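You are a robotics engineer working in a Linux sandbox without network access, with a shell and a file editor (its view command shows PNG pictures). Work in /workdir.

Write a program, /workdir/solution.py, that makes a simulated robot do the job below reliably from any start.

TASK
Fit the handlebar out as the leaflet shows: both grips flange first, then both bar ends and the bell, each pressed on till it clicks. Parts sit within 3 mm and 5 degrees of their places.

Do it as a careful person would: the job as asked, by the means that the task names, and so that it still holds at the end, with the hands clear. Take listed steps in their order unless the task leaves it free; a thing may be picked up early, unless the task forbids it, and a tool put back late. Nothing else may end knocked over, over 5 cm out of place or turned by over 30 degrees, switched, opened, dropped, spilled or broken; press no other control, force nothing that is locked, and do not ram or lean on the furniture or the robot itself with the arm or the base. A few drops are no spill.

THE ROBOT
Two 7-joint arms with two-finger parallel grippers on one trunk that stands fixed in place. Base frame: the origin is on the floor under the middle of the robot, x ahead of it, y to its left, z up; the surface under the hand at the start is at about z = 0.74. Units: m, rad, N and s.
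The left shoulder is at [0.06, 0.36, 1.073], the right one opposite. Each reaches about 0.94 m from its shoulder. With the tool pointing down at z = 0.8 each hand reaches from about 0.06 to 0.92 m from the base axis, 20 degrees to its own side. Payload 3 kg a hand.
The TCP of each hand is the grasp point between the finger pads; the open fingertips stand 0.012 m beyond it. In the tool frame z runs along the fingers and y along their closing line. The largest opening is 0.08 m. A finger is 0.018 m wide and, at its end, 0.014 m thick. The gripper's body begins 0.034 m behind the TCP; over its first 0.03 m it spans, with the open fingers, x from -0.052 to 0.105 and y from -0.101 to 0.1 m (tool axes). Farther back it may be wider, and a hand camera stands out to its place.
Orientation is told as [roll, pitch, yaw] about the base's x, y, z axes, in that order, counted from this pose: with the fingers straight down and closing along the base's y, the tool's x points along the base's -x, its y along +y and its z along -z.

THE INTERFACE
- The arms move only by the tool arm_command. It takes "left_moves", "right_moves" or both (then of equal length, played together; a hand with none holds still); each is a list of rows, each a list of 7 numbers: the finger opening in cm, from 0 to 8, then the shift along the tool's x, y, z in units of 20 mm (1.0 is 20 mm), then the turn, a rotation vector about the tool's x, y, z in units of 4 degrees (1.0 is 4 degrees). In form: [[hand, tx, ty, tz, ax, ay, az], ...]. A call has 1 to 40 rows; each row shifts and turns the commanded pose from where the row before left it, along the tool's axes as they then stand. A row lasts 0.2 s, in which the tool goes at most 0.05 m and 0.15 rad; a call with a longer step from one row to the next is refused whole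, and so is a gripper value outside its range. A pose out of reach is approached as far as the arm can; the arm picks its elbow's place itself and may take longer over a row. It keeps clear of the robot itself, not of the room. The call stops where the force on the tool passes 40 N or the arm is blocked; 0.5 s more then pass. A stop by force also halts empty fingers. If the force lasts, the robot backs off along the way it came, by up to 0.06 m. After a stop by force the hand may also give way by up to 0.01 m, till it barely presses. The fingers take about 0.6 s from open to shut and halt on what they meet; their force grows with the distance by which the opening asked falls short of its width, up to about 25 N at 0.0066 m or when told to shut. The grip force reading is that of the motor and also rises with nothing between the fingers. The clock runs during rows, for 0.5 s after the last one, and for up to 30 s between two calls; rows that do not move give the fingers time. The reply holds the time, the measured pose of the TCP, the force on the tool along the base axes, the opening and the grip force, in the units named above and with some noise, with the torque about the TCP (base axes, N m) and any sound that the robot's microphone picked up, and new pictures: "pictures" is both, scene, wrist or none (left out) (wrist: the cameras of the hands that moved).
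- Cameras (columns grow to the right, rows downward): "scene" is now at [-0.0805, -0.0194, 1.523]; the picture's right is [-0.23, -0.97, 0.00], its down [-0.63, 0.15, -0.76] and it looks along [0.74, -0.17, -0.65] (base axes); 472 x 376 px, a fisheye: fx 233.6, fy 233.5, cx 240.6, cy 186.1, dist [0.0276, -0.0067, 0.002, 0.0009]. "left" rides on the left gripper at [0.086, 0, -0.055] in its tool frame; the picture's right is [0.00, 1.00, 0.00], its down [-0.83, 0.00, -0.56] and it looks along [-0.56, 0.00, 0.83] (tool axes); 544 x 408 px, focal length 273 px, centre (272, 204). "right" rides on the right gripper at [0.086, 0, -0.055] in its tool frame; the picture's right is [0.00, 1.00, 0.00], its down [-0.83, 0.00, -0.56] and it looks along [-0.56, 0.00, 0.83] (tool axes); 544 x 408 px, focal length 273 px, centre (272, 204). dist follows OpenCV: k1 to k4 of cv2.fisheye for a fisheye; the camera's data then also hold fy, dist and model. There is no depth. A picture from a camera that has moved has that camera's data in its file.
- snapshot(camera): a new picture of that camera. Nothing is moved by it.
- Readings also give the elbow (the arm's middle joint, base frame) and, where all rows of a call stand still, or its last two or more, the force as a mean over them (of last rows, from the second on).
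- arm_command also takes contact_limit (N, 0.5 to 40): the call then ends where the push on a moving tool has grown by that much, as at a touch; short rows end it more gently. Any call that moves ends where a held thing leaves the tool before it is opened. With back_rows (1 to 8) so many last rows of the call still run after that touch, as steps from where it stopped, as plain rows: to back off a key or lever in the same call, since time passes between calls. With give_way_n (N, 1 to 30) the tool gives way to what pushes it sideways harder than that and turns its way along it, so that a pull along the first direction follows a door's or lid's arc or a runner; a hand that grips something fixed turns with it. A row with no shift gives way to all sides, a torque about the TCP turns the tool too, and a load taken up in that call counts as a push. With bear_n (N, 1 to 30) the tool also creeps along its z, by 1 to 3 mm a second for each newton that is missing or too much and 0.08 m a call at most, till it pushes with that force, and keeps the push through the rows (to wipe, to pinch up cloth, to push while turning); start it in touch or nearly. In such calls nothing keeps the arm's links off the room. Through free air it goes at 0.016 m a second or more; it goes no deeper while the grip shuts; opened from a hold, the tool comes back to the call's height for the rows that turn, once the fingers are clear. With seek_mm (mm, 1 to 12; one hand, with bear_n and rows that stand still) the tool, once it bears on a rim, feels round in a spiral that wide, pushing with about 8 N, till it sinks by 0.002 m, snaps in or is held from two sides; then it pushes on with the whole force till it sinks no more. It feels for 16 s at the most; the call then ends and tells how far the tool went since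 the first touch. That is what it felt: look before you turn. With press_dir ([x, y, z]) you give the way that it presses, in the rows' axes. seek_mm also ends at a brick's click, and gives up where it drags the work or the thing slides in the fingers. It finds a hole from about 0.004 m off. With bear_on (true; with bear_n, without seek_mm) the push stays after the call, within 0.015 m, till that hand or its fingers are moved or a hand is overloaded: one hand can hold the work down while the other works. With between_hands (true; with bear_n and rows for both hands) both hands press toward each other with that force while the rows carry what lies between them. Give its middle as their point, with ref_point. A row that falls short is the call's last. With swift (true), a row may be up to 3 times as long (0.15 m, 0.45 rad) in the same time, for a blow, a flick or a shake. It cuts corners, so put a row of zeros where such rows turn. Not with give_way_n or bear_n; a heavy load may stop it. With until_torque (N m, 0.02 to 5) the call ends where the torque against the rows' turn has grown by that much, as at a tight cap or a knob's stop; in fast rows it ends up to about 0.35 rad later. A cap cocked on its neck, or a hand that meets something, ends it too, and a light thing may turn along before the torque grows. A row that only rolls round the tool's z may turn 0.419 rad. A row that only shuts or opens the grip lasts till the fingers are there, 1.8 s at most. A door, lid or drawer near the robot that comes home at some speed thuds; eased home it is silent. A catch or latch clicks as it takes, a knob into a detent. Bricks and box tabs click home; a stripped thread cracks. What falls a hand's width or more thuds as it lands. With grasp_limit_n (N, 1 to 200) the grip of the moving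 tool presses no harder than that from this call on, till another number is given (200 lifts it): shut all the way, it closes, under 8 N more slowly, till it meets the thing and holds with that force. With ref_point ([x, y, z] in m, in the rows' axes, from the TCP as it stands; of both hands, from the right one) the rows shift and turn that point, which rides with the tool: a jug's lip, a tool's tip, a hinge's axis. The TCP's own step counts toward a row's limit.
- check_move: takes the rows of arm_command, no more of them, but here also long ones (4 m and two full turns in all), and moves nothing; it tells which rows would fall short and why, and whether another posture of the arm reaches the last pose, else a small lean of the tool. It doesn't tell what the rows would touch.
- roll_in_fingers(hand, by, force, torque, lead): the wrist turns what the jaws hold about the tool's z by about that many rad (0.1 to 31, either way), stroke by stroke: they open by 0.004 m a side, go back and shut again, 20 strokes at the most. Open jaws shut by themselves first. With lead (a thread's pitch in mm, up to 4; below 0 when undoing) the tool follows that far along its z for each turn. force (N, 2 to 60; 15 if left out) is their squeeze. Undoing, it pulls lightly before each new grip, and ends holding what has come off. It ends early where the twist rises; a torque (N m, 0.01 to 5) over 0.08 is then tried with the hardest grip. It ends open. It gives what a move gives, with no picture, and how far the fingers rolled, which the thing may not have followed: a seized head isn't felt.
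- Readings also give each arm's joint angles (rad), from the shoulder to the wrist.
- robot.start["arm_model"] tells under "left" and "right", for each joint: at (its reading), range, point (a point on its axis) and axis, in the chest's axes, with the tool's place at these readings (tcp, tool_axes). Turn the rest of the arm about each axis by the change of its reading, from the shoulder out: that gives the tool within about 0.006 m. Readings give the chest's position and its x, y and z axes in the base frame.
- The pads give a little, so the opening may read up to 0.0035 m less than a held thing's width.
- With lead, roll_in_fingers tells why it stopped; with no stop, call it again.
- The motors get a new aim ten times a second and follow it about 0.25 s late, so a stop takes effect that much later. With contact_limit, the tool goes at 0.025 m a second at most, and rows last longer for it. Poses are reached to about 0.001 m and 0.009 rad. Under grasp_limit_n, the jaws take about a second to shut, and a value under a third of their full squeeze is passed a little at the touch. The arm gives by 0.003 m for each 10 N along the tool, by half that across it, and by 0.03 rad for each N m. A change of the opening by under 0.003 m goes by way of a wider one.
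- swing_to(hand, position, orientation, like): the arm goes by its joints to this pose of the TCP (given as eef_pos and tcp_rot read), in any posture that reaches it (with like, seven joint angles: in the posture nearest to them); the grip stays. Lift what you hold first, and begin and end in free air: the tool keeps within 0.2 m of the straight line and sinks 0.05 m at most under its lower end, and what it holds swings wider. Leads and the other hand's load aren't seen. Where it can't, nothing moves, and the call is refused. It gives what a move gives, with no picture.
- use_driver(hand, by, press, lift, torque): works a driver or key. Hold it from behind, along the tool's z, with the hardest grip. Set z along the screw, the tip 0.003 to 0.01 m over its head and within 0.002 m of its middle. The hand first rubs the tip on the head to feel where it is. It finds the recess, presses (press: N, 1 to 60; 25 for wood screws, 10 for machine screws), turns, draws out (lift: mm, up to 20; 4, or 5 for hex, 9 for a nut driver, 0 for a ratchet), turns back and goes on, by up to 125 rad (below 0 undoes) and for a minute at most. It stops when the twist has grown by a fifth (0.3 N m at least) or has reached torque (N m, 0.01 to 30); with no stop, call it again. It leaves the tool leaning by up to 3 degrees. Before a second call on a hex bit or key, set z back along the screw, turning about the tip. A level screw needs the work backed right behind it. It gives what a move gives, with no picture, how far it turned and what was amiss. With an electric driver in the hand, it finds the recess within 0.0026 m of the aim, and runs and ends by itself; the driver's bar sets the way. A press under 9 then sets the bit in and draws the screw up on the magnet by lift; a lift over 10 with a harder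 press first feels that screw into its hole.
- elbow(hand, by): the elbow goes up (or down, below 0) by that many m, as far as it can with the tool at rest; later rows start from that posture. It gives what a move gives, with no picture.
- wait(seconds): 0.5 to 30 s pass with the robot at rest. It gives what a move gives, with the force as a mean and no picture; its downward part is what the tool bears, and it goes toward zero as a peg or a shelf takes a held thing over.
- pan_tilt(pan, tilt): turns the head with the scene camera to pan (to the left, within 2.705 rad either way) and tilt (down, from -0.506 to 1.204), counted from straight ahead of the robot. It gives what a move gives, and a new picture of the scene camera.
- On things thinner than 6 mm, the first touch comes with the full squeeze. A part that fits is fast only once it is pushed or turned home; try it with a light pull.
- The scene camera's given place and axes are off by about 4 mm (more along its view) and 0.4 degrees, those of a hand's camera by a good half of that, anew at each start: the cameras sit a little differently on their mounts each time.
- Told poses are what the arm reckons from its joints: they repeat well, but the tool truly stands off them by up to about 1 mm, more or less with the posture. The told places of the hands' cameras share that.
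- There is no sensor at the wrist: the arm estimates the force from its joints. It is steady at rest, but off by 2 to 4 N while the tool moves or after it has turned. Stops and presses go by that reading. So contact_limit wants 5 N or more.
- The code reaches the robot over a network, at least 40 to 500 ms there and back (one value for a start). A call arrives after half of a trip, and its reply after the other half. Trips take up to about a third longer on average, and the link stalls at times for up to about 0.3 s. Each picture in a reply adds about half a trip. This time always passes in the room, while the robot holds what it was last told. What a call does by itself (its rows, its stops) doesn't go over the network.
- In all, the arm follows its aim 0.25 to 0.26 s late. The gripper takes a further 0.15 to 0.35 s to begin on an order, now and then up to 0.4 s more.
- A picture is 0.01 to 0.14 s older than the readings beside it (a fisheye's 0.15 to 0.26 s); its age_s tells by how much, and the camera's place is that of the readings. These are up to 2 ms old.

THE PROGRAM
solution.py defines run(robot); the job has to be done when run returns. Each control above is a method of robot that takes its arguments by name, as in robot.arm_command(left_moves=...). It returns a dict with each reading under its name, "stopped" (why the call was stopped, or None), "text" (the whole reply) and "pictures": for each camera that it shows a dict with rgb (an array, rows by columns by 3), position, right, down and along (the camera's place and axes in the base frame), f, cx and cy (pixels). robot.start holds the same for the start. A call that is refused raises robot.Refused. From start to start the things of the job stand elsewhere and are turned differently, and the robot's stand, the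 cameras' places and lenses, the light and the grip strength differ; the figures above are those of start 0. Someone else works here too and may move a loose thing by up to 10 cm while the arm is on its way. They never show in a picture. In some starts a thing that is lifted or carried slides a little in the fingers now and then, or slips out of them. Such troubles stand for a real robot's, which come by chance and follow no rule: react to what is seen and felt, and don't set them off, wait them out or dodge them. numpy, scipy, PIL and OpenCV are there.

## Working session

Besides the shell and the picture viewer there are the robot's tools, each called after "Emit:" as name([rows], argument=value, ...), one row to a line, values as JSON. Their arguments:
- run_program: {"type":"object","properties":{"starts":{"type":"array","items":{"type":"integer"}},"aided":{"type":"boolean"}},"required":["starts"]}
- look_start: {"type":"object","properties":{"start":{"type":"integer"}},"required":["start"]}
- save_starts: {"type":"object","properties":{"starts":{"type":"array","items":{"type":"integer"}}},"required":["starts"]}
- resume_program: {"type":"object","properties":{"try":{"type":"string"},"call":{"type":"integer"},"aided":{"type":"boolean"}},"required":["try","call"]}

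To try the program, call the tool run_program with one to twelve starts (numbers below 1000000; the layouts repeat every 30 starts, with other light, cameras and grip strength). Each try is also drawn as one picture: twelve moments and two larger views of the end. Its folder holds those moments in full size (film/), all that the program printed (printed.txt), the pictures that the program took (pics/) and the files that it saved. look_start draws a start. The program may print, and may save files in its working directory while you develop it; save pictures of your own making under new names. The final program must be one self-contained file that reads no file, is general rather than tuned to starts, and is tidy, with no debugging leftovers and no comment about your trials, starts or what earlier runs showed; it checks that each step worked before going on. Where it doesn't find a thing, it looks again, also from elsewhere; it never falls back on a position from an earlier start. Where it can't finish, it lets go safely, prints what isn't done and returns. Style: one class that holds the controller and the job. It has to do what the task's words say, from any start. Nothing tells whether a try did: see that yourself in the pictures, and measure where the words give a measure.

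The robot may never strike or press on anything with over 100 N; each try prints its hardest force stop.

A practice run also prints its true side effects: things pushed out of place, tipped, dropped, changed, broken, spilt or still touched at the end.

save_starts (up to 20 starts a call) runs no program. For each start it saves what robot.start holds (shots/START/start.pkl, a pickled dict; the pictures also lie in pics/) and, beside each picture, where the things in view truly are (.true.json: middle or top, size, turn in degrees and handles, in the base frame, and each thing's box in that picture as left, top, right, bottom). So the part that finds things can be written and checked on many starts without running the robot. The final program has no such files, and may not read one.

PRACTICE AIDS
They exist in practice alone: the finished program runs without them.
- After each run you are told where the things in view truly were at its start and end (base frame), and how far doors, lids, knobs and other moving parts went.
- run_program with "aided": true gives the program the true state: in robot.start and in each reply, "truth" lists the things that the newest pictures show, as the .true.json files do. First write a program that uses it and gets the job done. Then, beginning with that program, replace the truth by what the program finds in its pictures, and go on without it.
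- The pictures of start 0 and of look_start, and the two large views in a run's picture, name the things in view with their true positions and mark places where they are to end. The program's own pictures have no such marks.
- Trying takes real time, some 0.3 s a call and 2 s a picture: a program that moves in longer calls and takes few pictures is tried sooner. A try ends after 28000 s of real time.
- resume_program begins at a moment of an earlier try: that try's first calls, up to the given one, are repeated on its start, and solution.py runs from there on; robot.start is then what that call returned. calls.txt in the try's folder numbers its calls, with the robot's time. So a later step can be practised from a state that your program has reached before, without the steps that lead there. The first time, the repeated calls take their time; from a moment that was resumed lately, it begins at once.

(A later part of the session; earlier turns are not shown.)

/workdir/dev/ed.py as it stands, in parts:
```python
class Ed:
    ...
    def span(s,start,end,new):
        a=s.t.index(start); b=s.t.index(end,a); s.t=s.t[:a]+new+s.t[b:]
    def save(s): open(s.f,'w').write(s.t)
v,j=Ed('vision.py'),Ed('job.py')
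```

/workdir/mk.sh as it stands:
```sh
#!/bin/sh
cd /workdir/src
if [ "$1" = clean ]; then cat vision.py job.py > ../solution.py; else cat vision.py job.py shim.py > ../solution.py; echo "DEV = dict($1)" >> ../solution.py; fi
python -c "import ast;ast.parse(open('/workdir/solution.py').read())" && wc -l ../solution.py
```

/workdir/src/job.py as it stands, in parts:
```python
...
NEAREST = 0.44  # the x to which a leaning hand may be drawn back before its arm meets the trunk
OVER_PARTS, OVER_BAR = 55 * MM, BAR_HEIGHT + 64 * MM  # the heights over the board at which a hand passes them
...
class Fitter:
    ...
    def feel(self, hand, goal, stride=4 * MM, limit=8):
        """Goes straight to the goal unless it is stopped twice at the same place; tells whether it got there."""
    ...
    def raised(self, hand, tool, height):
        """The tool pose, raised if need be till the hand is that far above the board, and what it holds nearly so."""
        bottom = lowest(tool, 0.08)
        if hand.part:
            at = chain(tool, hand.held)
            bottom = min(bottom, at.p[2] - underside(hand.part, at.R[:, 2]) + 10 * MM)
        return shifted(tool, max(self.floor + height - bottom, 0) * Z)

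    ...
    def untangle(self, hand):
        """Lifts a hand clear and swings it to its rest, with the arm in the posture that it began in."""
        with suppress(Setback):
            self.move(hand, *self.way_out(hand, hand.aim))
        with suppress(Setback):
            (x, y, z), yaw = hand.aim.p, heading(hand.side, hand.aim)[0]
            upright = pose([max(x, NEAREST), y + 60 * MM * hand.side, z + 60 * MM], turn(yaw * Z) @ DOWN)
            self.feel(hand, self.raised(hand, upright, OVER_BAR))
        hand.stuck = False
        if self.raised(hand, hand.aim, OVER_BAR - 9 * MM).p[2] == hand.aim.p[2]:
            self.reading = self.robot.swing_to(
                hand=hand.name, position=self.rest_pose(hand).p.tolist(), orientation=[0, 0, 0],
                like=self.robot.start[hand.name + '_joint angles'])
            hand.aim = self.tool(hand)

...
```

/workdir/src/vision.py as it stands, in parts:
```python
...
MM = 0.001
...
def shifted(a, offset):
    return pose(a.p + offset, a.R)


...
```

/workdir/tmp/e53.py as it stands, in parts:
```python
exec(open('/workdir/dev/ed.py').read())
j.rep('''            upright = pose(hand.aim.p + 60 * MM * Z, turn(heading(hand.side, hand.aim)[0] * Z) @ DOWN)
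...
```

Emit:
resume_program(try="050_start10", call=316)

```text
start 10: the program ran to its end; ended at 854 s after 9 calls; force stops 0; side effects: none; picture: runs/054_start10/film.png
truly, at the start (base frame, m): orange handlebar grip middle [0.486, 0.05, 0.775], turned -80.0 degrees; black bar end middle [0.486, 0.197, 0.775], turned -90.0 degrees; orange handlebar grip middle [0.486, -0.29, 0.775], turned -100.0 degrees; black bar end middle [0.486, -0.437, 0.775], turned -90.0 degrees; brass bell middle [0.409, 0.002, 0.768], turned 121.0 degrees; silver handlebar middle [0.626, -0.12, 0.828], turned -90.0 degrees; handlebar kit board middle [0.566, -0.12, 0.766], turned -90.0 degrees
truly, at the end (base frame, m): orange handlebar grip middle [0.628, 0.032, 0.877], turned 0.0 degrees; black bar end middle [0.628, 0.091, 0.877], turned 0.0 degrees; orange handlebar grip middle [0.624, -0.272, 0.877], turned 179.0 degrees; black bar end middle [0.624, -0.331, 0.877], turned 2.0 degrees; brass bell middle [0.51, -0.112, 0.772], turned 20.0 degrees; handlebar kit board middle [0.566, -0.12, 0.766], turned -90.0 degrees; silver handlebar middle [0.626, -0.12, 0.828], turned -91.0 degrees; white axle bolt pack middle [0.546, 0.55, 0.751], turned -86.0 degrees; paste pot middle [0.726, 0.415, 0.761], turned -100.0 degrees
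end: the right arm fell short
end: the right arm fell short
end: the right arm fell short
```

```bash
cd /workdir; cat runs/054_start10/log.txt | cut -c1-320
```

```text
#1 t845 r n4 [ 340.7 -110.9  892.5] [  0.   67.4 178.8] F [-0.2, 1.6, -0.3] g79.8  ["right hand out of reach, approached as far as the arm can: row 2 (row 2: the arm would meet the robot's body; short by 0.027 m and 0.0 rad)"]
#2 t846 r n33 L8 [ 340.7 -110.9  892.5] [  0.   67.4 178.7] F [0.0, -0.1, -0.2] g79.8  ["right hand out of reach, approached as far as the arm can: row 1 (row 1: the arm would meet the robot's body; short by 0.003 m and 0.035 rad)"]
#3 t847 r n38 [ 340.7 -110.9  892.5] [  0.   67.4 178.7] F [-0.3, 0.1, -0.1] g79.8  ["right hand out of reach, approached as far as the arm can: row 2 (row 2: the arm would meet the robot's body; short by 0.027 m and 0.0 rad)"]
>> end: the right arm fell short
#4 t848 r n4 [ 340.7 -110.9  892.5] [  0.   67.4 178.7] F [-0.3, -0.1, -0.2] g79.8  ["right hand out of reach, approached as far as the arm can: row 2 (row 2: the arm would meet the robot's body; short by 0.027 m and 0.0 rad)"]
#5 t849 r n33 L8 [ 340.7 -110.9  892.5] [  0.   67.4 178.7] F [0.1, -0.1, -0.1] g79.8  ["right hand out of reach, approached as far as the arm can: row 1 (row 1: the arm would meet the robot's body; short by 0.004 m and 0.035 rad)"]
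#6 t850 r n38 [ 340.7 -110.9  892.5] [  0.   67.4 178.7] F [0.2, -0.1, 0.2] g79.8  ["right hand out of reach, approached as far as the arm can: row 2 (row 2: the arm would meet the robot's body; short by 0.027 m and 0.0 rad)"]
>> end: the right arm fell short
#7 t852 r n4 [ 340.7 -110.9  892.5] [  0.   67.4 178.7] F [0.3, -0.1, 0.1] g79.8  ["right hand out of reach, approached as far as the arm can: row 2 (row 2: the arm would meet the robot's body; short by 0.027 m and 0.0 rad)"]
#8 t853 r n33 L8 [ 340.7 -110.9  892.5] [  0.   67.4 178.7] F [0.0, 0.0, -0.1] g79.8  ["right hand out of reach, approached as far as the arm can: row 1 (row 1: the arm would meet the robot's body; short by 0.004 m and 0.035 rad)"]
#9 t854 r n38 [ 340.7 -110.9  892.5] [  0.   67.4 178.7] F [0.3, -0.1, -0.2] g79.8  ["right hand out of reach, approached as far as the arm can: row 2 (row 2: the arm would meet the robot's body; short by 0.027 m and 0.0 rad)"]
>> end: the right arm fell short
```

```bash
cd /workdir; cat > tmp/e54.py <<'EOF'
exec(open('/workdir/dev/ed.py').read())
j.span('''            (x, y, z), yaw = hand.aim.p''','''        hand.stuck = False
        if self.raised''','''            self.feel(hand, shifted(hand.aim, max(NEAREST - hand.aim.p[0], 0) * X))
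            self.feel(hand, self.raised(hand, shifted(hand.aim, 60 * MM * Z), OVER_BAR))
''')
j.save()
EOF
python tmp/e54.py; ./mk.sh "park=1,tangled=1"; grep -n -A16 "def untangle" src/job.py
```

```text
1345 ../solution.py
300:    def untangle(self, hand):
301-        """Lifts a hand clear and swings it to its rest, with the arm in the posture that it began in."""
302-        with suppress(Setback):
303-            self.move(hand, *self.way_out(hand, hand.aim))
304-        with suppress(Setback):
305-            self.feel(hand, shifted(hand.aim, max(NEAREST - hand.aim.p[0], 0) * X))
306-            self.feel(hand, self.raised(hand, shifted(hand.aim, 60 * MM * Z), OVER_BAR))
307-        hand.stuck = False
308-        if self.raised(hand, hand.aim, OVER_BAR - 9 * MM).p[2] == hand.aim.p[2]:
309-            self.reading = self.robot.swing_to(
310-                hand=hand.name, position=self.rest_pose(hand).p.tolist(), orientation=[0, 0, 0],
311-                like=self.robot.start[hand.name + '_joint angles'])
312-            hand.aim = self.tool(hand)
313-
314-    def reaches(self, hand, *goals):
315-        """Whether the arm could travel to the goals one after the other."""
316-        self.make_way(hand)
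```

Emit:
resume_program(try="050_start10", call=316)

```text
start 10: the program ran to its end; ended at 859 s after 4 calls; force stops 0; side effects: none; picture: runs/055_start10/film.png
truly, at the start (base frame, m): orange handlebar grip middle [0.486, 0.05, 0.775], turned -80.0 degrees; black bar end middle [0.486, 0.197, 0.775], turned -90.0 degrees; orange handlebar grip middle [0.486, -0.29, 0.775], turned -100.0 degrees; black bar end middle [0.486, -0.437, 0.775], turned -90.0 degrees; brass bell middle [0.409, 0.002, 0.768], turned 121.0 degrees; silver handlebar middle [0.626, -0.12, 0.828], turned -90.0 degrees; handlebar kit board middle [0.566, -0.12, 0.766], turned -90.0 degrees
truly, at the end (base frame, m): orange handlebar grip middle [0.628, 0.032, 0.877], turned 0.0 degrees; black bar end middle [0.628, 0.091, 0.877], turned 0.0 degrees; orange handlebar grip middle [0.624, -0.272, 0.877], turned 179.0 degrees; black bar end middle [0.624, -0.331, 0.877], turned 2.0 degrees; brass bell middle [0.51, -0.112, 0.772], turned 20.0 degrees; white axle bolt pack middle [0.546, 0.55, 0.751], turned -86.0 degrees; silver handlebar middle [0.626, -0.12, 0.828], turned -91.0 degrees; paste pot middle [0.726, 0.415, 0.761], turned -100.0 degrees; handlebar kit board middle [0.566, -0.12, 0.766], turned -90.0 degrees
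```

```bash
cd /workdir; cat runs/055_start10/log.txt | cut -c1-320
```

```text
#1 t845 r n4 [ 340.7 -110.9  892.5] [  0.   67.4 178.8] F [-0.1, 1.7, -0.4] g79.8  ["right hand out of reach, approached as far as the arm can: row 2 (row 2: the arm would meet the robot's body; short by 0.027 m and 0.0 rad)"]
#2 t851 r n25 L8 [ 440.  -111.3  891.6] [ -0.1  67.4 178.7] F [0.3, 0.1, 0.4] g79.8  
#3 t856 r n21 L8 [ 439.3 -111.2  971.2] [ -0.2  67.4 178.6] F [-0.9, 0.9, -0.2] g79.8  
#4 t859 r n0 [ 399.7 -400.3 1052.6] [ 0.1  0.1 -0.1] F [-1.6, -2.4, -0.5] g79.8  
```

```bash
cd /workdir; awk 'length>120' src/job.py src/vision.py; ./mk.sh clean; cp solution.py tmp/final_056.py; rm -rf tmp/src_056; cp -r src tmp/src_056; md5sum solution.py; python -m pyflakes solution.py 2>&1 | head
```

```text
1245 ../solution.py
0cf08385f2fad9d48e8a23510f9ca4b7  solution.py
python3.13: No module named pyflakes
```

Emit:
run_program(starts=[340,341,342,343,344,345,346,347,348,349])

```text
start 340: the program ran to its end; ended at 338 s after 148 calls; force stops 0; side effects: none; picture: runs/056_start340/film.png
truly, at the start (base frame, m): orange handlebar grip middle [0.486, 0.05, 0.775], turned -80.0 degrees; black bar end middle [0.486, 0.198, 0.775], turned -90.0 degrees; orange handlebar grip middle [0.486, -0.29, 0.775], turned -100.0 degrees; black bar end middle [0.486, -0.437, 0.775], turned -90.0 degrees; brass bell middle [0.409, 0.002, 0.768], turned 121.0 degrees; silver handlebar middle [0.626, -0.12, 0.828], turned -90.0 degrees
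truly, at the end (base frame, m): orange handlebar grip middle [0.626, 0.032, 0.877], turned 173.0 degrees; orange handlebar grip middle [0.626, -0.272, 0.877], turned 0.0 degrees; black bar end middle [0.626, -0.33, 0.877], turned 144.0 degrees; brass bell middle [0.626, -0.064, 0.911], turned 101.0 degrees; white axle bolt pack middle [0.546, 0.55, 0.751], turned -86.0 degrees; silver handlebar middle [0.626, -0.12, 0.828], turned -90.0 degrees; paste pot middle [0.726, 0.415, 0.761], turned -100.0 degrees; handlebar kit board middle [0.566, -0.12, 0.766], turned -90.0 degrees
All five parts are on.

start 341: the program ran to its end; ended at 347 s after 145 calls; force stops 0; side effects: none; picture: runs/056_start341/film.png
truly, at the start (base frame, m): orange handlebar grip middle [0.536, 0.2, 0.775], turned -79.0 degrees; black bar end middle [0.536, 0.347, 0.775], turned -90.0 degrees; orange handlebar grip middle [0.536, -0.14, 0.775], turned -101.0 degrees; black bar end middle [0.536, -0.287, 0.775], turned -90.0 degrees; brass bell middle [0.476, 0.069, 0.768], turned -21.0 degrees; silver handlebar middle [0.676, 0.03, 0.828], turned -90.0 degrees
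truly, at the end (base frame, m): orange handlebar grip middle [0.676, 0.182, 0.877], turned 16.0 degrees; orange handlebar grip middle [0.676, -0.122, 0.877], turned 179.0 degrees; black bar end middle [0.676, -0.18, 0.877], turned 34.0 degrees; brass bell middle [0.676, 0.086, 0.911], turned -12.0 degrees
All five parts are on.

start 342: the program ran to its end; ended at 327 s after 147 calls; force stops 0; side effects: none; picture: runs/056_start342/film.png
truly, at the start (base frame, m): orange handlebar grip middle [0.636, 0.25, 0.775], turned -74.0 degrees; black bar end middle [0.636, 0.398, 0.775], turned -90.0 degrees; orange handlebar grip middle [0.636, -0.09, 0.775], turned -105.0 degrees; black bar end middle [0.636, -0.237, 0.775], turned -90.0 degrees; brass bell middle [0.693, 0.319, 0.768], turned -5.0 degrees; silver handlebar middle [0.776, 0.08, 0.828], turned -90.0 degrees
truly, at the end (base frame, m): orange handlebar grip middle [0.776, 0.232, 0.877], turned 158.0 degrees; orange handlebar grip middle [0.778, -0.072, 0.877], turned 0.0 degrees; black bar end middle [0.778, -0.129, 0.877], turned 179.0 degrees; brass bell middle [0.776, 0.136, 0.911], turned -35.0 degrees
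All five parts are on.

start 343: the program ran to its end; ended at 426 s after 192 calls; force stops 0; side effects: none; picture: runs/056_start343/film.png
truly, at the start (base frame, m): orange handlebar grip middle [0.586, 0.1, 0.775], turned -78.0 degrees; black bar end middle [0.586, 0.248, 0.775], turned -90.0 degrees; orange handlebar grip middle [0.586, -0.24, 0.775], turned -101.0 degrees; black bar end middle [0.586, -0.387, 0.775], turned -90.0 degrees; brass bell middle [0.548, 0.192, 0.768], turned -1.0 degrees; silver handlebar middle [0.726, -0.07, 0.828], turned -90.0 degrees
truly, at the end (base frame, m): orange handlebar grip middle [0.726, 0.082, 0.877], turned 176.0 degrees; orange handlebar grip middle [0.726, -0.222, 0.877], turned 180.0 degrees; black bar end middle [0.726, -0.28, 0.877], turned 9.0 degrees; brass bell middle [0.726, -0.014, 0.911], turned 28.0 degrees; white axle bolt pack middle [0.646, 0.6, 0.751], turned -86.0 degrees
right grip: the grip has slipped out of the fingers
right grip: the grip has slipped out of the fingers
right grip: the grip has slipped out of the fingers
All five parts are on.

start 344: the program ran to its end; ended at 335 s after 140 calls; force stops 0; side effects: none; picture: runs/056_start344/film.png
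truly, at the start (base frame, m): orange handlebar grip middle [0.536, 0.15, 0.775], turned -73.0 degrees; black bar end middle [0.536, 0.298, 0.775], turned -90.0 degrees; orange handlebar grip middle [0.536, -0.19, 0.775], turned -106.0 degrees; black bar end middle [0.536, -0.337, 0.775], turned -90.0 degrees; brass bell middle [0.621, 0.079, 0.768], turned -105.0 degrees; silver handlebar middle [0.676, -0.02, 0.828], turned -90.0 degrees; handlebar kit board middle [0.616, -0.02, 0.766], turned -90.0 degrees
truly, at the end (base frame, m): orange handlebar grip middle [0.676, 0.132, 0.877], turned 178.0 degrees; orange handlebar grip middle [0.676, -0.172, 0.877], turned 0.0 degrees; black bar end middle [0.676, -0.229, 0.877], turned 2.0 degrees; brass bell middle [0.676, 0.036, 0.911], turned -66.0 degrees; white axle bolt pack middle [0.596, 0.65, 0.751], turned -86.0 degrees
All five parts are on.

start 345: the program ran to its end; ended at 426 s after 158 calls; force stops 0; side effects: none; picture: runs/056_start345/film.png
truly, at the start (base frame, m): orange handlebar grip middle [0.586, 0.05, 0.775], turned -74.0 degrees; black bar end middle [0.586, 0.197, 0.775], turned -90.0 degrees; orange handlebar grip middle [0.586, -0.29, 0.775], turned -106.0 degrees; black bar end middle [0.586, -0.437, 0.775], turned -90.0 degrees; brass bell middle [0.663, 0.059, 0.768], turned 13.0 degrees; silver handlebar middle [0.726, -0.12, 0.828], turned -90.0 degrees; handlebar kit board middle [0.666, -0.12, 0.766], turned -90.0 degrees
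truly, at the end (base frame, m): orange handlebar grip middle [0.726, 0.032, 0.877], turned 177.0 degrees; orange handlebar grip middle [0.725, -0.272, 0.877], turned 179.0 degrees; black bar end middle [0.725, -0.33, 0.877], turned 2.0 degrees; brass bell middle [0.725, -0.064, 0.911], turned 86.0 degrees; white axle bolt pack middle [0.646, 0.55, 0.751], turned -86.0 degrees
bell: the bell does not lie where it did
All five parts are on.

start 346: the program ran to its end; ended at 343 s after 144 calls; force stops 0; side effects: none; picture: runs/056_start346/film.png
truly, at the start (base frame, m): orange handlebar grip middle [0.586, 0.1, 0.775], turned -74.0 degrees; black bar end middle [0.586, 0.248, 0.775], turned -90.0 degrees; orange handlebar grip middle [0.586, -0.24, 0.775], turned -105.0 degrees; black bar end middle [0.586, -0.387, 0.775], turned -90.0 degrees; brass bell middle [0.655, 0.153, 0.768], turned -175.0 degrees; silver handlebar middle [0.726, -0.07, 0.828], turned -90.0 degrees; handlebar kit board middle [0.666, -0.07, 0.766], turned -90.0 degrees
truly, at the end (base frame, m): orange handlebar grip middle [0.726, 0.082, 0.877], turned 169.0 degrees; orange handlebar grip middle [0.727, -0.222, 0.877], turned -180.0 degrees; black bar end middle [0.727, -0.279, 0.877], turned 91.0 degrees; brass bell middle [0.726, -0.014, 0.911], turned 165.0 degrees; white axle bolt pack middle [0.646, 0.6, 0.751], turned -86.0 degrees
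All five parts are on.

start 347: the program ran to its end; ended at 317 s after 144 calls; force stops 0; side effects: none; picture: runs/056_start347/film.png
truly, at the start (base frame, m): orange handlebar grip middle [0.636, 0.15, 0.775], turned -75.0 degrees; black bar end middle [0.636, 0.298, 0.775], turned -90.0 degrees; orange handlebar grip middle [0.636, -0.19, 0.775], turned -105.0 degrees; black bar end middle [0.636, -0.337, 0.775], turned -90.0 degrees; brass bell middle [0.69, 0.028, 0.768], turned 156.0 degrees; silver handlebar middle [0.776, -0.02, 0.828], turned -90.0 degrees
truly, at the end (base frame, m): orange handlebar grip middle [0.776, 0.132, 0.877], turned 177.0 degrees; orange handlebar grip middle [0.776, -0.172, 0.877], turned 178.0 degrees; black bar end middle [0.776, -0.229, 0.877], turned 4.0 degrees; brass bell middle [0.776, 0.036, 0.911], turned 136.0 degrees
All five parts are on.

start 348: the program ran to its end; ended at 428 s after 154 calls; force stops 0; side effects: none; picture: runs/056_start348/film.png
truly, at the start (base frame, m): orange handlebar grip middle [0.636, 0.05, 0.775], turned -76.0 degrees; black bar end middle [0.636, 0.198, 0.775], turned -90.0 degrees; orange handlebar grip middle [0.636, -0.29, 0.775], turned -104.0 degrees; black bar end middle [0.636, -0.437, 0.775], turned -90.0 degrees; brass bell middle [0.665, -0.077, 0.768], turned 75.0 degrees
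truly, at the end (base frame, m): orange handlebar grip middle [0.773, 0.032, 0.877], turned -179.0 degrees; orange handlebar grip middle [0.778, -0.272, 0.877], turned -179.0 degrees; black bar end middle [0.779, -0.33, 0.877], turned -54.0 degrees; brass bell middle [0.775, -0.064, 0.911], turned 97.0 degrees; white axle bolt pack middle [0.696, 0.55, 0.751], turned -86.0 degrees
bell: the bell does not lie where it did
All five parts are on.

start 349: the program ran to its end; ended at 322 s after 149 calls; force stops 0; side effects: none; picture: runs/056_start349/film.png
truly, at the start (base frame, m): orange handlebar grip middle [0.586, 0.05, 0.775], turned -75.0 degrees; black bar end middle [0.586, 0.197, 0.775], turned -90.0 degrees; orange handlebar grip middle [0.586, -0.29, 0.775], turned -105.0 degrees; black bar end middle [0.586, -0.437, 0.775], turned -90.0 degrees; brass bell middle [0.646, -0.101, 0.768], turned 147.0 degrees; silver handlebar middle [0.726, -0.12, 0.828], turned -90.0 degrees; paste pot middle [0.826, 0.415, 0.761], turned -100.0 degrees
truly, at the end (base frame, m): orange handlebar grip middle [0.726, 0.032, 0.877], turned 0.0 degrees; orange handlebar grip middle [0.725, -0.272, 0.877], turned 0.0 degrees; black bar end middle [0.725, -0.331, 0.877], turned 0.0 degrees; brass bell middle [0.726, -0.064, 0.911], turned -163.0 degrees; white axle bolt pack middle [0.646, 0.55, 0.751], turned -86.0 degrees
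All five parts are on.
```

```bash
cd /workdir; md5sum solution.py; cat dev/endcheck.py; python dev/endcheck.py 056; ls runs/056_start343 runs/056_start343/film | head -40
```

```text
0cf08385f2fad9d48e8a23510f9ca4b7  solution.py
import sys,glob,json,os,cv2,numpy as np,itertools
rows=[]
for d in sorted(glob.glob(f'/workdir/runs/{sys.argv[1]}_*')):
    pics=sorted(glob.glob(d+'/pics/*.png'))[3:]
    J=[(p,json.load(open(p[:-4]+'.json'))) for p in pics]
    left=[(p,j) for p,j in J if p.endswith('left.png') and j['along'][1]<-0.4 and 0.96<j['position'][2]<1.02]
    # the last pair of left views taken from beyond the bar's left end
    ymax=max(j['position'][1] for p,j in left if j['position'][0]>0.55)
    last=[p for p,j in left if j['position'][1]>ymax-0.04 and j['position'][0]>0.55][-1]
    a=cv2.resize(cv2.imread(last),(300,225),interpolation=cv2.INTER_AREA)
    f=cv2.imread(sorted(glob.glob(d+'/film/*.png'))[-1]); h=cv2.cvtColor(f,cv2.COLOR_BGR2HSV)
    m=((h[...,0]>3)&(h[...,0]<13)&(h[...,1]>175)&(h[...,2]>90)).astype(np.float32)
    s=cv2.blur(m,(61,9)); y,x=np.unravel_index(s.argmax(),s.shape)
    near=m[max(y-20,0):y+20,max(x-70,0):x+70]; ys,xs=np.nonzero(near); x=int(xs.mean())+max(x-70,0)
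    b=cv2.resize(cv2.getRectSubPix(f,(210,140),(float(x),float(y+20))),(338,225),interpolation=cv2.INTER_CUBIC)
    t=np.hstack([a,b]); cv2.putText(t,d.split('start')[-1]+' '+os.path.basename(last)[:3],(4,16),0,0.55,(0,255,255),2); rows.append(t)
while len(rows)%2: rows.append(rows[0]*0)
cv2.imwrite('/workdir/tmp/end.png',np.vstack([np.hstack(rows[i:i+2]) for i in range(0,len(rows),2)]))
runs/056_start343:
calls.txt
film
film.png
pics
printed.txt
solution.py

runs/056_start343/film:
00_0s.png
01_29s.png
02_56s.png
03_83s.png
04_100s.png
05_128s.png
06_155s.png
07_197s.png
08_237s.png
09_297s.png
10_352s.png
11_426s.png
```

View /workdir/tmp/end.png

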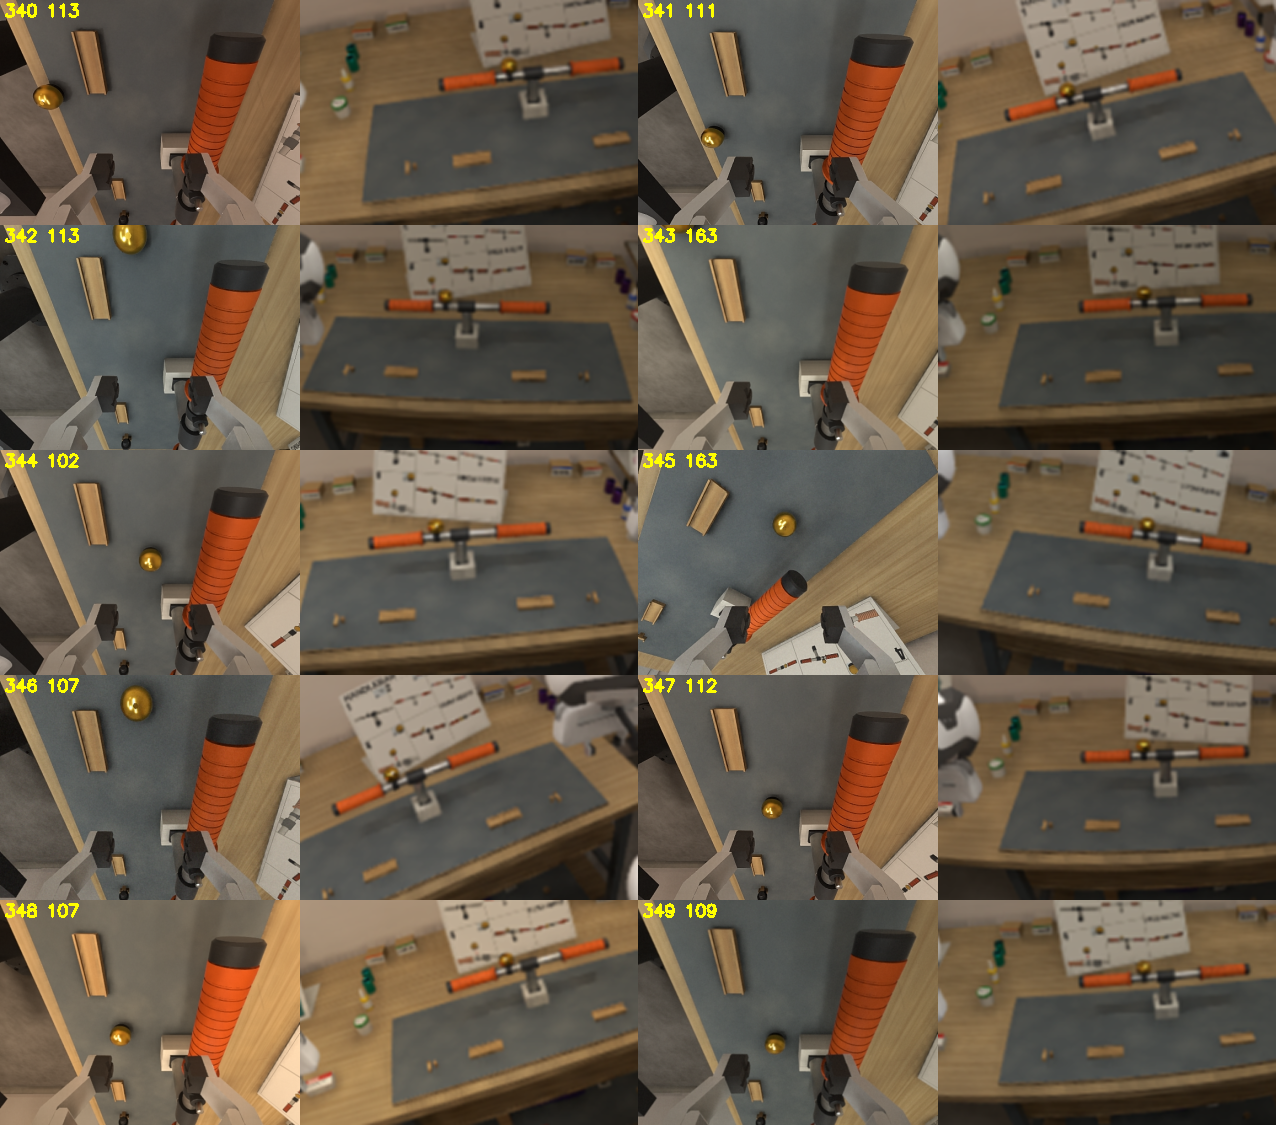

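View /workdir/runs/056_start343/film.png

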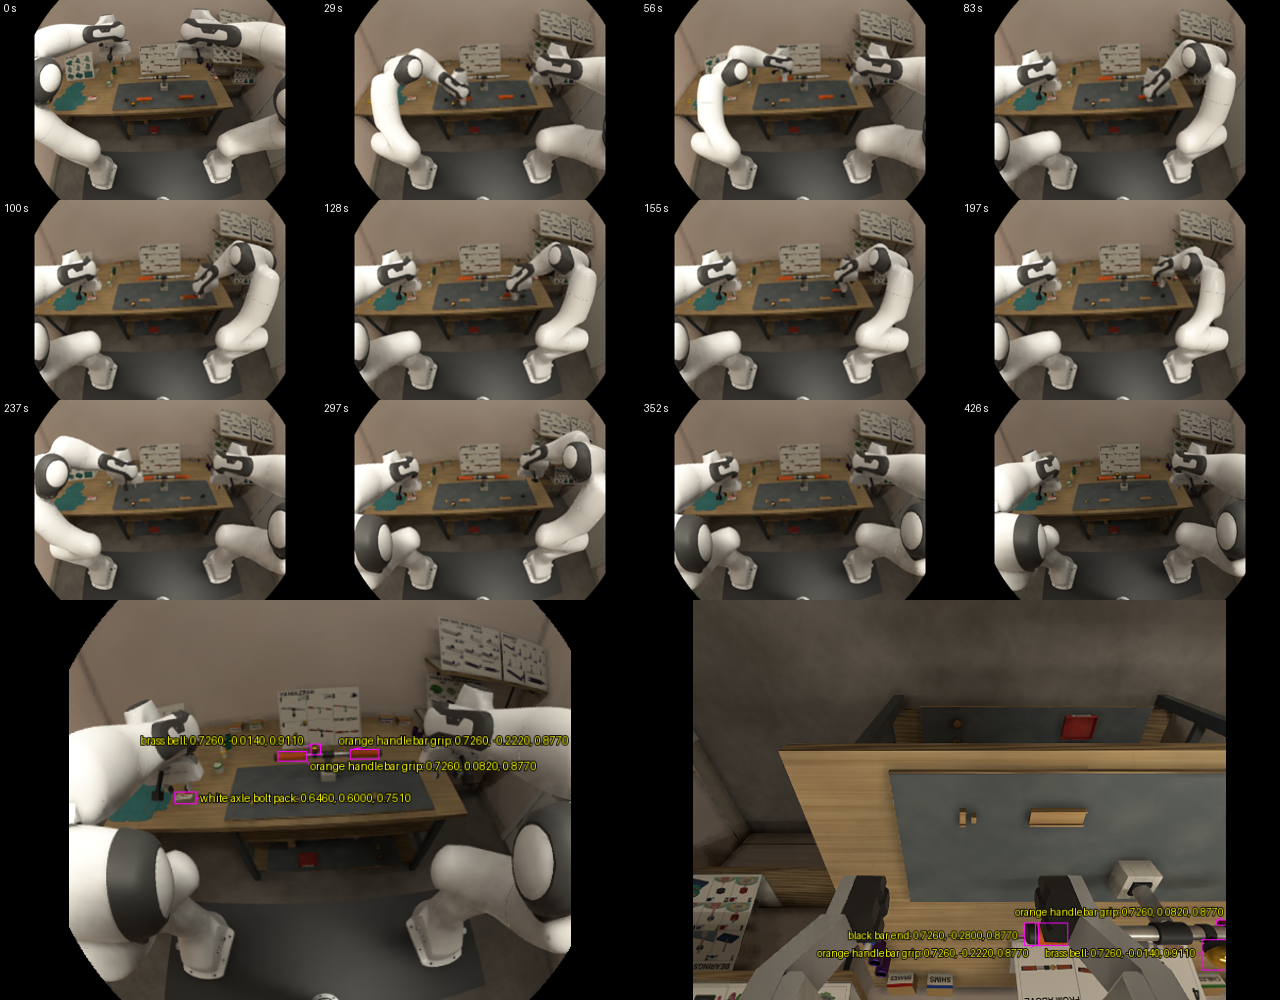

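```bash
cd /workdir; sed -n 28,100p runs/056_start343/calls.txt | tr '\n' ';' | sed 's/ s arm_command//g'; echo; ls runs/056_start343/pics/*.png | sed 's/.*\///' | tr '\n' ' '; cat runs/056_start343/pics/$(ls runs/056_start343/pics | grep json | sed -n 20p)
```

```text
28 62.9;29 68.4;30 71.0;31 72.1 s check_move;32 76.0;33 77.7;34 83.2;35 85.1;36 87.4;37 88.2;38 89.2;39 91.0;40 92.3;41 93.9;42 97.3;43 98.2;44 100.0;45 101.4;46 106.1;47 107.3 s check_move;48 111.2;49 112.9;50 118.1;51 120.1;52 122.3;53 123.2;54 124.2;55 126.0;56 127.6;57 132.0;58 132.9;59 134.8;60 136.2;61 140.6;62 141.8 s check_move;63 145.6;64 147.3;65 152.7;66 154.7;67 156.9;68 157.7;69 158.7;70 160.5;71 162.2;72 166.4;73 167.3;74 169.1;75 170.6;76 174.4;77 175.6 s check_move;78 179.4;79 181.3;80 186.6;81 189.1;82 191.3;83 192.2;84 193.2;85 195.0;86 196.6;87 199.5;88 200.8;89 201.7;90 204.2;91 206.8;92 212.4;93 213.6;94 214.9;95 216.1;96 217.3;97 218.6;98 219.8;99 220.6;100 222.9;
000_left.png 000_right.png 000_scene.png 001_left.png 002_right.png 005_left.png 007_left.png 009_left.png 010_left.png 014_left.png 019_left.png 022_left.png 034_left.png 036_left.png 039_right.png 041_right.png 043_right.png 044_right.png 048_right.png 055_right.png 060_right.png 063_right.png 064_right.png 066_right.png 070_right.png 075_right.png 080_right.png 082_right.png 084_right.png 085_right.png 089_right.png 093_right.png 098_right.png 101_right.png 102_right.png 103_right.png 107_right.png 112_right.png 114_right.png 129_right.png 130_right.png 132_left.png 135_left.png 136_left.png 137_left.png 141_left.png 146_left.png 150_left.png 162_left.png 163_left.png 165_right.png 168_right.png 169_right.png 170_right.png 174_right.png 179_right.png 182_right.png 194_right.png 195_right.png 198_left.png 201_right.png 202_right.png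 203_right.png 207_right.png 213_right.png 217_right.png 227_left.png 229_left.png {"position": [0.5842, -0.4152, 0.8807], "right": [-0.9869, 0.0041, -0.1613], "down": [-0.0861, 0.8322, 0.5478], "along": [0.1365, 0.5545, -0.8209], "f": 273.2, "cx": 272.0, "cy": 204.0, "age_s": 0.025}
```

```bash
cd /workdir; python - <<'EOF'
import cv2,numpy as np
d='runs/056_start343/pics/'
names='044 048 055 060 063 064 066 070 075 080 082 084 085 089 093 098'.split()
ims=[]
for n in names:
    a=cv2.resize(cv2.imread(d+n+'_right.png'),(320,240),interpolation=cv2.INTER_AREA); cv2.putText(a,n,(4,16),0,0.55,(0,255,255),2); ims.append(a)
cv2.imwrite('tmp/m343.png',np.vstack([np.hstack(ims[i:i+4]) for i in range(0,16,4)]))
EOF
```

```text
(no output)
```

View /workdir/tmp/m343.png

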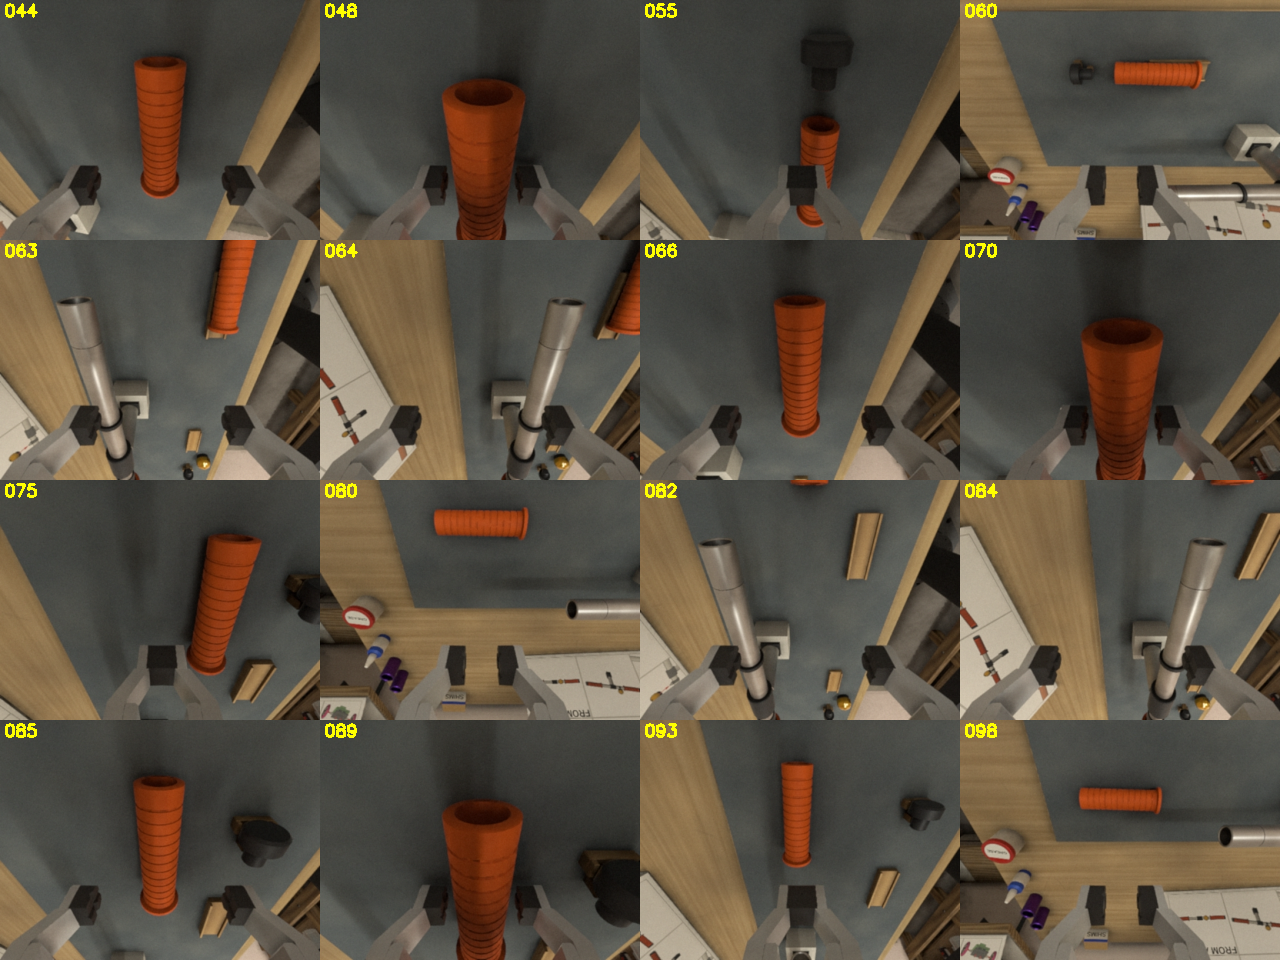

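Emit:
run_program(starts=[350,351,352,353,354,355,356,357,358,359])

```text
start 350: the program ran to its end; ended at 361 s after 177 calls; force stops 0; side effects: none; picture: runs/057_start350/film.png
truly, at the start (base frame, m): orange handlebar grip middle [0.586, 0.2, 0.775], turned -76.0 degrees; black bar end middle [0.586, 0.347, 0.775], turned -90.0 degrees; orange handlebar grip middle [0.586, -0.14, 0.775], turned -104.0 degrees; black bar end middle [0.586, -0.287, 0.775], turned -90.0 degrees; brass bell middle [0.61, 0.09, 0.768], turned -20.0 degrees; silver handlebar middle [0.726, 0.03, 0.828], turned -90.0 degrees; handlebar kit board middle [0.666, 0.03, 0.766], turned -90.0 degrees
truly, at the end (base frame, m): orange handlebar grip middle [0.725, 0.182, 0.877], turned 0.0 degrees; orange handlebar grip middle [0.727, -0.122, 0.877], turned 179.0 degrees; black bar end middle [0.727, -0.179, 0.877], turned 174.0 degrees; brass bell middle [0.726, 0.086, 0.911], turned -75.0 degrees
left grip: the grip has slipped out of the fingers
left grip: the grip has slipped out of the fingers
All five parts are on.

start 351: the program ran to its end; ended at 446 s after 190 calls; force stops 0; side effects: none; picture: runs/057_start351/film.png
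truly, at the start (base frame, m): orange handlebar grip middle [0.636, 0.15, 0.775], turned -75.0 degrees; black bar end middle [0.636, 0.297, 0.775], turned -90.0 degrees; orange handlebar grip middle [0.636, -0.19, 0.775], turned -104.0 degrees; black bar end middle [0.636, -0.337, 0.775], turned -90.0 degrees; brass bell middle [0.675, 0.043, 0.768], turned -96.0 degrees; silver handlebar middle [0.776, -0.02, 0.828], turned -90.0 degrees
truly, at the end (base frame, m): orange handlebar grip middle [0.775, 0.132, 0.877], turned 175.0 degrees; orange handlebar grip middle [0.776, -0.172, 0.877], turned -180.0 degrees; black bar end middle [0.775, -0.23, 0.877], turned 1.0 degrees; brass bell middle [0.775, 0.036, 0.911], turned -132.0 degrees
right grip: the grip has slipped out of the fingers
right grip: the grip has slipped out of the fingers
All five parts are on.

start 352: the program ran to its end; ended at 364 s after 169 calls; force stops 0; side effects: none; picture: runs/057_start352/film.png
truly, at the start (base frame, m): orange handlebar grip middle [0.636, 0.15, 0.775], turned -79.0 degrees; black bar end middle [0.636, 0.298, 0.775], turned -90.0 degrees; orange handlebar grip middle [0.636, -0.19, 0.775], turned -101.0 degrees; black bar end middle [0.636, -0.337, 0.775], turned -90.0 degrees; brass bell middle [0.592, 0.012, 0.768], turned 58.0 degrees; silver handlebar middle [0.776, -0.02, 0.828], turned -90.0 degrees
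truly, at the end (base frame, m): orange handlebar grip middle [0.776, 0.132, 0.877], turned 28.0 degrees; orange handlebar grip middle [0.776, -0.172, 0.877], turned 1.0 degrees; black bar end middle [0.776, -0.229, 0.877], turned 1.0 degrees; brass bell middle [0.776, 0.036, 0.911], turned 147.0 degrees
left grip: the grip has slipped out of the fingers
All five parts are on.

start 353: the program ran to its end; ended at 327 s after 151 calls; force stops 0; side effects: none; picture: runs/057_start353/film.png
truly, at the start (base frame, m): orange handlebar grip middle [0.586, 0.2, 0.775], turned -24.0 degrees; black bar end middle [0.586, 0.348, 0.775], turned -90.0 degrees; orange handlebar grip middle [0.586, -0.14, 0.775], turned -152.0 degrees; black bar end middle [0.586, -0.287, 0.775], turned -90.0 degrees; brass bell middle [0.488, 0.275, 0.761], turned 13.0 degrees; silver handlebar middle [0.726, 0.03, 0.828], turned -90.0 degrees; handlebar kit board middle [0.666, 0.03, 0.766], turned -90.0 degrees
truly, at the end (base frame, m): orange handlebar grip middle [0.726, 0.182, 0.877], turned 178.0 degrees; orange handlebar grip middle [0.726, -0.122, 0.877], turned 1.0 degrees; black bar end middle [0.726, -0.18, 0.877], turned 2.0 degrees; brass bell middle [0.726, 0.086, 0.911], turned -79.0 degrees
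All five parts are on.

start 354: the program ran to its end; ended at 364 s after 151 calls; force stops 0; side effects: none; picture: runs/057_start354/film.png
truly, at the start (base frame, m): orange handlebar grip middle [0.536, 0.15, 0.775], turned -74.0 degrees; black bar end middle [0.536, 0.298, 0.775], turned -90.0 degrees; orange handlebar grip middle [0.536, -0.19, 0.775], turned -105.0 degrees; black bar end middle [0.536, -0.337, 0.775], turned -90.0 degrees; brass bell middle [0.598, 0.06, 0.768], turned 106.0 degrees; silver handlebar middle [0.676, -0.02, 0.828], turned -90.0 degrees; handlebar kit board middle [0.616, -0.02, 0.766], turned -90.0 degrees
truly, at the end (base frame, m): orange handlebar grip middle [0.675, 0.132, 0.877], turned 177.0 degrees; orange handlebar grip middle [0.676, -0.172, 0.877], turned 5.0 degrees; black bar end middle [0.676, -0.229, 0.877], turned 1.0 degrees; brass bell middle [0.675, 0.036, 0.911], turned 166.0 degrees; white axle bolt pack middle [0.596, 0.65, 0.751], turned -86.0 degrees
All five parts are on.

start 355: the program ran to its end; ended at 409 s after 166 calls; force stops 0; side effects: none; picture: runs/057_start355/film.png
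truly, at the start (base frame, m): orange handlebar grip middle [0.636, 0.05, 0.775], turned -74.0 degrees; black bar end middle [0.636, 0.197, 0.775], turned -90.0 degrees; orange handlebar grip middle [0.636, -0.29, 0.775], turned -105.0 degrees; black bar end middle [0.636, -0.437, 0.775], turned -90.0 degrees; brass bell middle [0.7, -0.039, 0.768], turned -175.0 degrees; silver handlebar middle [0.776, -0.12, 0.828], turned -90.0 degrees
truly, at the end (base frame, m): orange handlebar grip middle [0.776, 0.032, 0.877], turned 180.0 degrees; orange handlebar grip middle [0.775, -0.272, 0.877], turned 0.0 degrees; black bar end middle [0.774, -0.33, 0.877], turned 0.0 degrees; brass bell middle [0.776, -0.064, 0.911], turned -115.0 degrees; white axle bolt pack middle [0.696, 0.55, 0.751], turned -86.0 degrees
right grip: the grip has slipped out of the fingers
All five parts are on.

start 356: the program ran to its end; ended at 1322 s after 343 calls; force stops 0; side effects: none; picture: runs/057_start356/film.png
truly, at the start (base frame, m): orange handlebar grip middle [0.486, 0.2, 0.775], turned -74.0 degrees; black bar end middle [0.486, 0.347, 0.775], turned -90.0 degrees; orange handlebar grip middle [0.486, -0.14, 0.775], turned -106.0 degrees; black bar end middle [0.486, -0.287, 0.775], turned -90.0 degrees; brass bell middle [0.566, 0.078, 0.768], turned 28.0 degrees; silver handlebar middle [0.626, 0.03, 0.828], turned -90.0 degrees
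truly, at the end (base frame, m): orange handlebar grip middle [0.626, 0.182, 0.877], turned 180.0 degrees; orange handlebar grip middle [0.625, -0.122, 0.877], turned 176.0 degrees; black bar end middle [0.625, -0.18, 0.877], turned 2.0 degrees; brass bell middle [0.627, 0.088, 0.768], turned 29.0 degrees; white axle bolt pack middle [0.546, 0.7, 0.751], turned -86.0 degrees; grease pot middle [0.726, -0.505, 0.762], turned -100.0 degrees
left grip: the grip has slipped out of the fingers
bell: the bell does not lie where it did
bell: there is no way to take hold of the bell
bell: there is no way to take hold of the bell
bell: there is no way to take hold of the bell
bell: there is no way to take hold of the bell
bell: there is no way to take hold of the bell
bell: there is no way to take hold of the bell
bell: there is no way to take hold of the bell
bell: there is no way to take hold of the bell
bell: there is no way to take hold of the bell
bell: there is no way to take hold of the bell
bell: there is no way to take hold of the bell
bell: there is no way to take hold of the bell
bell: there is no way to take hold of the bell
Not done: bell

start 357: the program ran to its end; ended at 494 s after 189 calls; force stops 0; side effects: none; picture: runs/057_start357/film.png
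truly, at the start (base frame, m): orange handlebar grip middle [0.636, 0.05, 0.775], turned -76.0 degrees; black bar end middle [0.636, 0.198, 0.775], turned -90.0 degrees; orange handlebar grip middle [0.636, -0.29, 0.775], turned -103.0 degrees; black bar end middle [0.636, -0.437, 0.775], turned -90.0 degrees; brass bell middle [0.647, -0.071, 0.768], turned 34.0 degrees
truly, at the end (base frame, m): orange handlebar grip middle [0.777, 0.032, 0.877], turned 180.0 degrees; orange handlebar grip middle [0.776, -0.272, 0.877], turned 180.0 degrees; black bar end middle [0.776, -0.329, 0.877], turned 53.0 degrees; brass bell middle [0.776, -0.064, 0.911], turned -21.0 degrees; white axle bolt pack middle [0.696, 0.55, 0.751], turned -86.0 degrees
left grip: the grip has slipped out of the fingers
left grip: the grip has slipped out of the fingers
right grip: the grip has slipped out of the fingers
All five parts are on.

start 358: the program ran to its end; ended at 475 s after 193 calls; force stops 0; side effects: none; picture: runs/057_start358/film.png
truly, at the start (base frame, m): orange handlebar grip middle [0.636, 0.05, 0.775], turned -79.0 degrees; black bar end middle [0.636, 0.198, 0.775], turned -90.0 degrees; orange handlebar grip middle [0.636, -0.29, 0.775], turned -100.0 degrees; black bar end middle [0.636, -0.437, 0.775], turned -90.0 degrees; brass bell middle [0.565, 0.23, 0.768], turned -52.0 degrees
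truly, at the end (base frame, m): orange handlebar grip middle [0.777, 0.032, 0.877], turned 180.0 degrees; orange handlebar grip middle [0.776, -0.272, 0.877], turned 180.0 degrees; black bar end middle [0.775, -0.329, 0.877], turned 1.0 degrees; brass bell middle [0.776, -0.064, 0.911], turned 9.0 degrees; white axle bolt pack middle [0.696, 0.55, 0.751], turned -86.0 degrees
left grip: the grip has slipped out of the fingers
right grip: the grip has slipped out of the fingers
bell: the bell has slipped out of the fingers
All five parts are on.

start 359: the program ran to its end; ended at 422 s after 216 calls; force stops 0; side effects: none; picture: runs/057_start359/film.png
truly, at the start (base frame, m): orange handlebar grip middle [0.636, 0.1, 0.775], turned -74.0 degrees; black bar end middle [0.636, 0.247, 0.775], turned -90.0 degrees; orange handlebar grip middle [0.636, -0.24, 0.775], turned -106.0 degrees; black bar end middle [0.636, -0.387, 0.775], turned -90.0 degrees; brass bell middle [0.716, 0.001, 0.768], turned -39.0 degrees; silver handlebar middle [0.776, -0.07, 0.828], turned -90.0 degrees
truly, at the end (base frame, m): orange handlebar grip middle [0.776, 0.082, 0.877], turned 173.0 degrees; orange handlebar grip middle [0.775, -0.222, 0.877], turned 0.0 degrees; black bar end middle [0.775, -0.28, 0.877], turned -3.0 degrees; brass bell middle [0.776, -0.014, 0.911], turned -40.0 degrees
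bell: the bell does not lie where it did
All five parts are on.
```

```bash
cd /workdir; for r in $(ls runs | cut -d_ -f1 | sort -u); do n=$(ls -d runs/${r}_* | wc -l); [ $n -ge 4 ] && echo "$r n=$n slips: $(cat runs/${r}_*/printed.txt | grep -c 'slipped') in $(grep -l slipped runs/${r}_*/printed.txt | wc -l) tries; $(cat runs/${r}_*/printed.txt | grep 'slipped' | cut -d: -f1 | sort | uniq -c | tr -s ' ' | tr '\n' ',') moved $(cat runs/${r}_*/printed.txt | grep -c 'lie where')"; done; diff <(sed -n '/def lift/,/def press/p' tmp/src_041/job.py) <(sed -n '/def lift/,/def press/p' src/job.py)
```

```text
011 n=6 slips: 0 in 0 tries;  moved 0
015 n=12 slips: 5 in 3 tries;  3 bell, 1 left grip, 1 right grip, moved 0
018 n=6 slips: 19 in 6 tries;  2 bell, 3 left bar end, 6 left grip, 3 right bar end, 5 right grip, moved 0
019 n=6 slips: 0 in 0 tries;  moved 0
020 n=12 slips: 0 in 0 tries;  moved 0
021 n=8 slips: 37 in 8 tries;  7 bell, 7 left bar end, 8 left grip, 7 right bar end, 8 right grip, moved 0
022 n=12 slips: 8 in 5 tries;  3 bell, 2 left grip, 3 right grip, moved 0
023 n=12 slips: 4 in 2 tries;  2 bell, 2 left grip, moved 0
025 n=6 slips: 3 in 2 tries;  2 left grip, 1 right grip, moved 0
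027 n=12 slips: 6 in 2 tries;  1 bell, 2 left grip, 3 right grip, moved 3
028 n=8 slips: 33 in 8 tries;  6 bell, 6 left bar end, 8 left grip, 6 right bar end, 7 right grip, moved 0
029 n=12 slips: 53 in 12 tries;  3 bell, 25 left grip, 25 right grip, moved 2
030 n=10 slips: 3 in 2 tries;  2 left grip, 1 right grip, moved 0
031 n=10 slips: 0 in 0 tries;  moved 1
032 n=10 slips: 4 in 4 tries;  2 bell, 1 left grip, 1 right grip, moved 1
039 n=4 slips: 4 in 1 tries;  2 bell, 2 right grip, moved 1
040 n=4 slips: 0 in 0 tries;  moved 1
041 n=10 slips: 2 in 2 tries;  1 left grip, 1 right grip, moved 3
048 n=6 slips: 0 in 0 tries;  moved 0
049 n=6 slips: 3 in 1 tries;  3 right grip, moved 1
050 n=12 slips: 74 in 12 tries;  26 bell, 12 left bar end, 12 left grip, 12 right bar end, 12 right grip, moved 6
056 n=10 slips: 3 in 1 tries;  3 right grip, moved 2
057 n=10 slips: 13 in 7 tries;  1 bell, 7 left grip, 5 right grip, moved 2
9,14c9,10
<         """Takes the held part to the goal, no higher than need be; gives the view from there."""
<         lifted = backed(hand.aim, 30 * MM)
<         bends = [pose([lifted.p[0], y, goal.p[2]], goal.R) for y in ((lifted.p[1] + goal.p[1]) / 2, goal.p[1])]
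<         ways = [[lifted, goal]] + [[lifted, bend, goal] for bend in bends]
<         corners = next((way for way in ways if self.is_clear(hand, way)), self.way(hand, hand.aim, goal))
<         self.move(hand, *corners, stride=0.015, rest=1, pictures='wrist')
---
>         """Takes the held part to the goal; gives the view from there."""
>         self.move(hand, *self.carrying_way(hand, goal), stride=0.015, rest=1, pictures='wrist')
```

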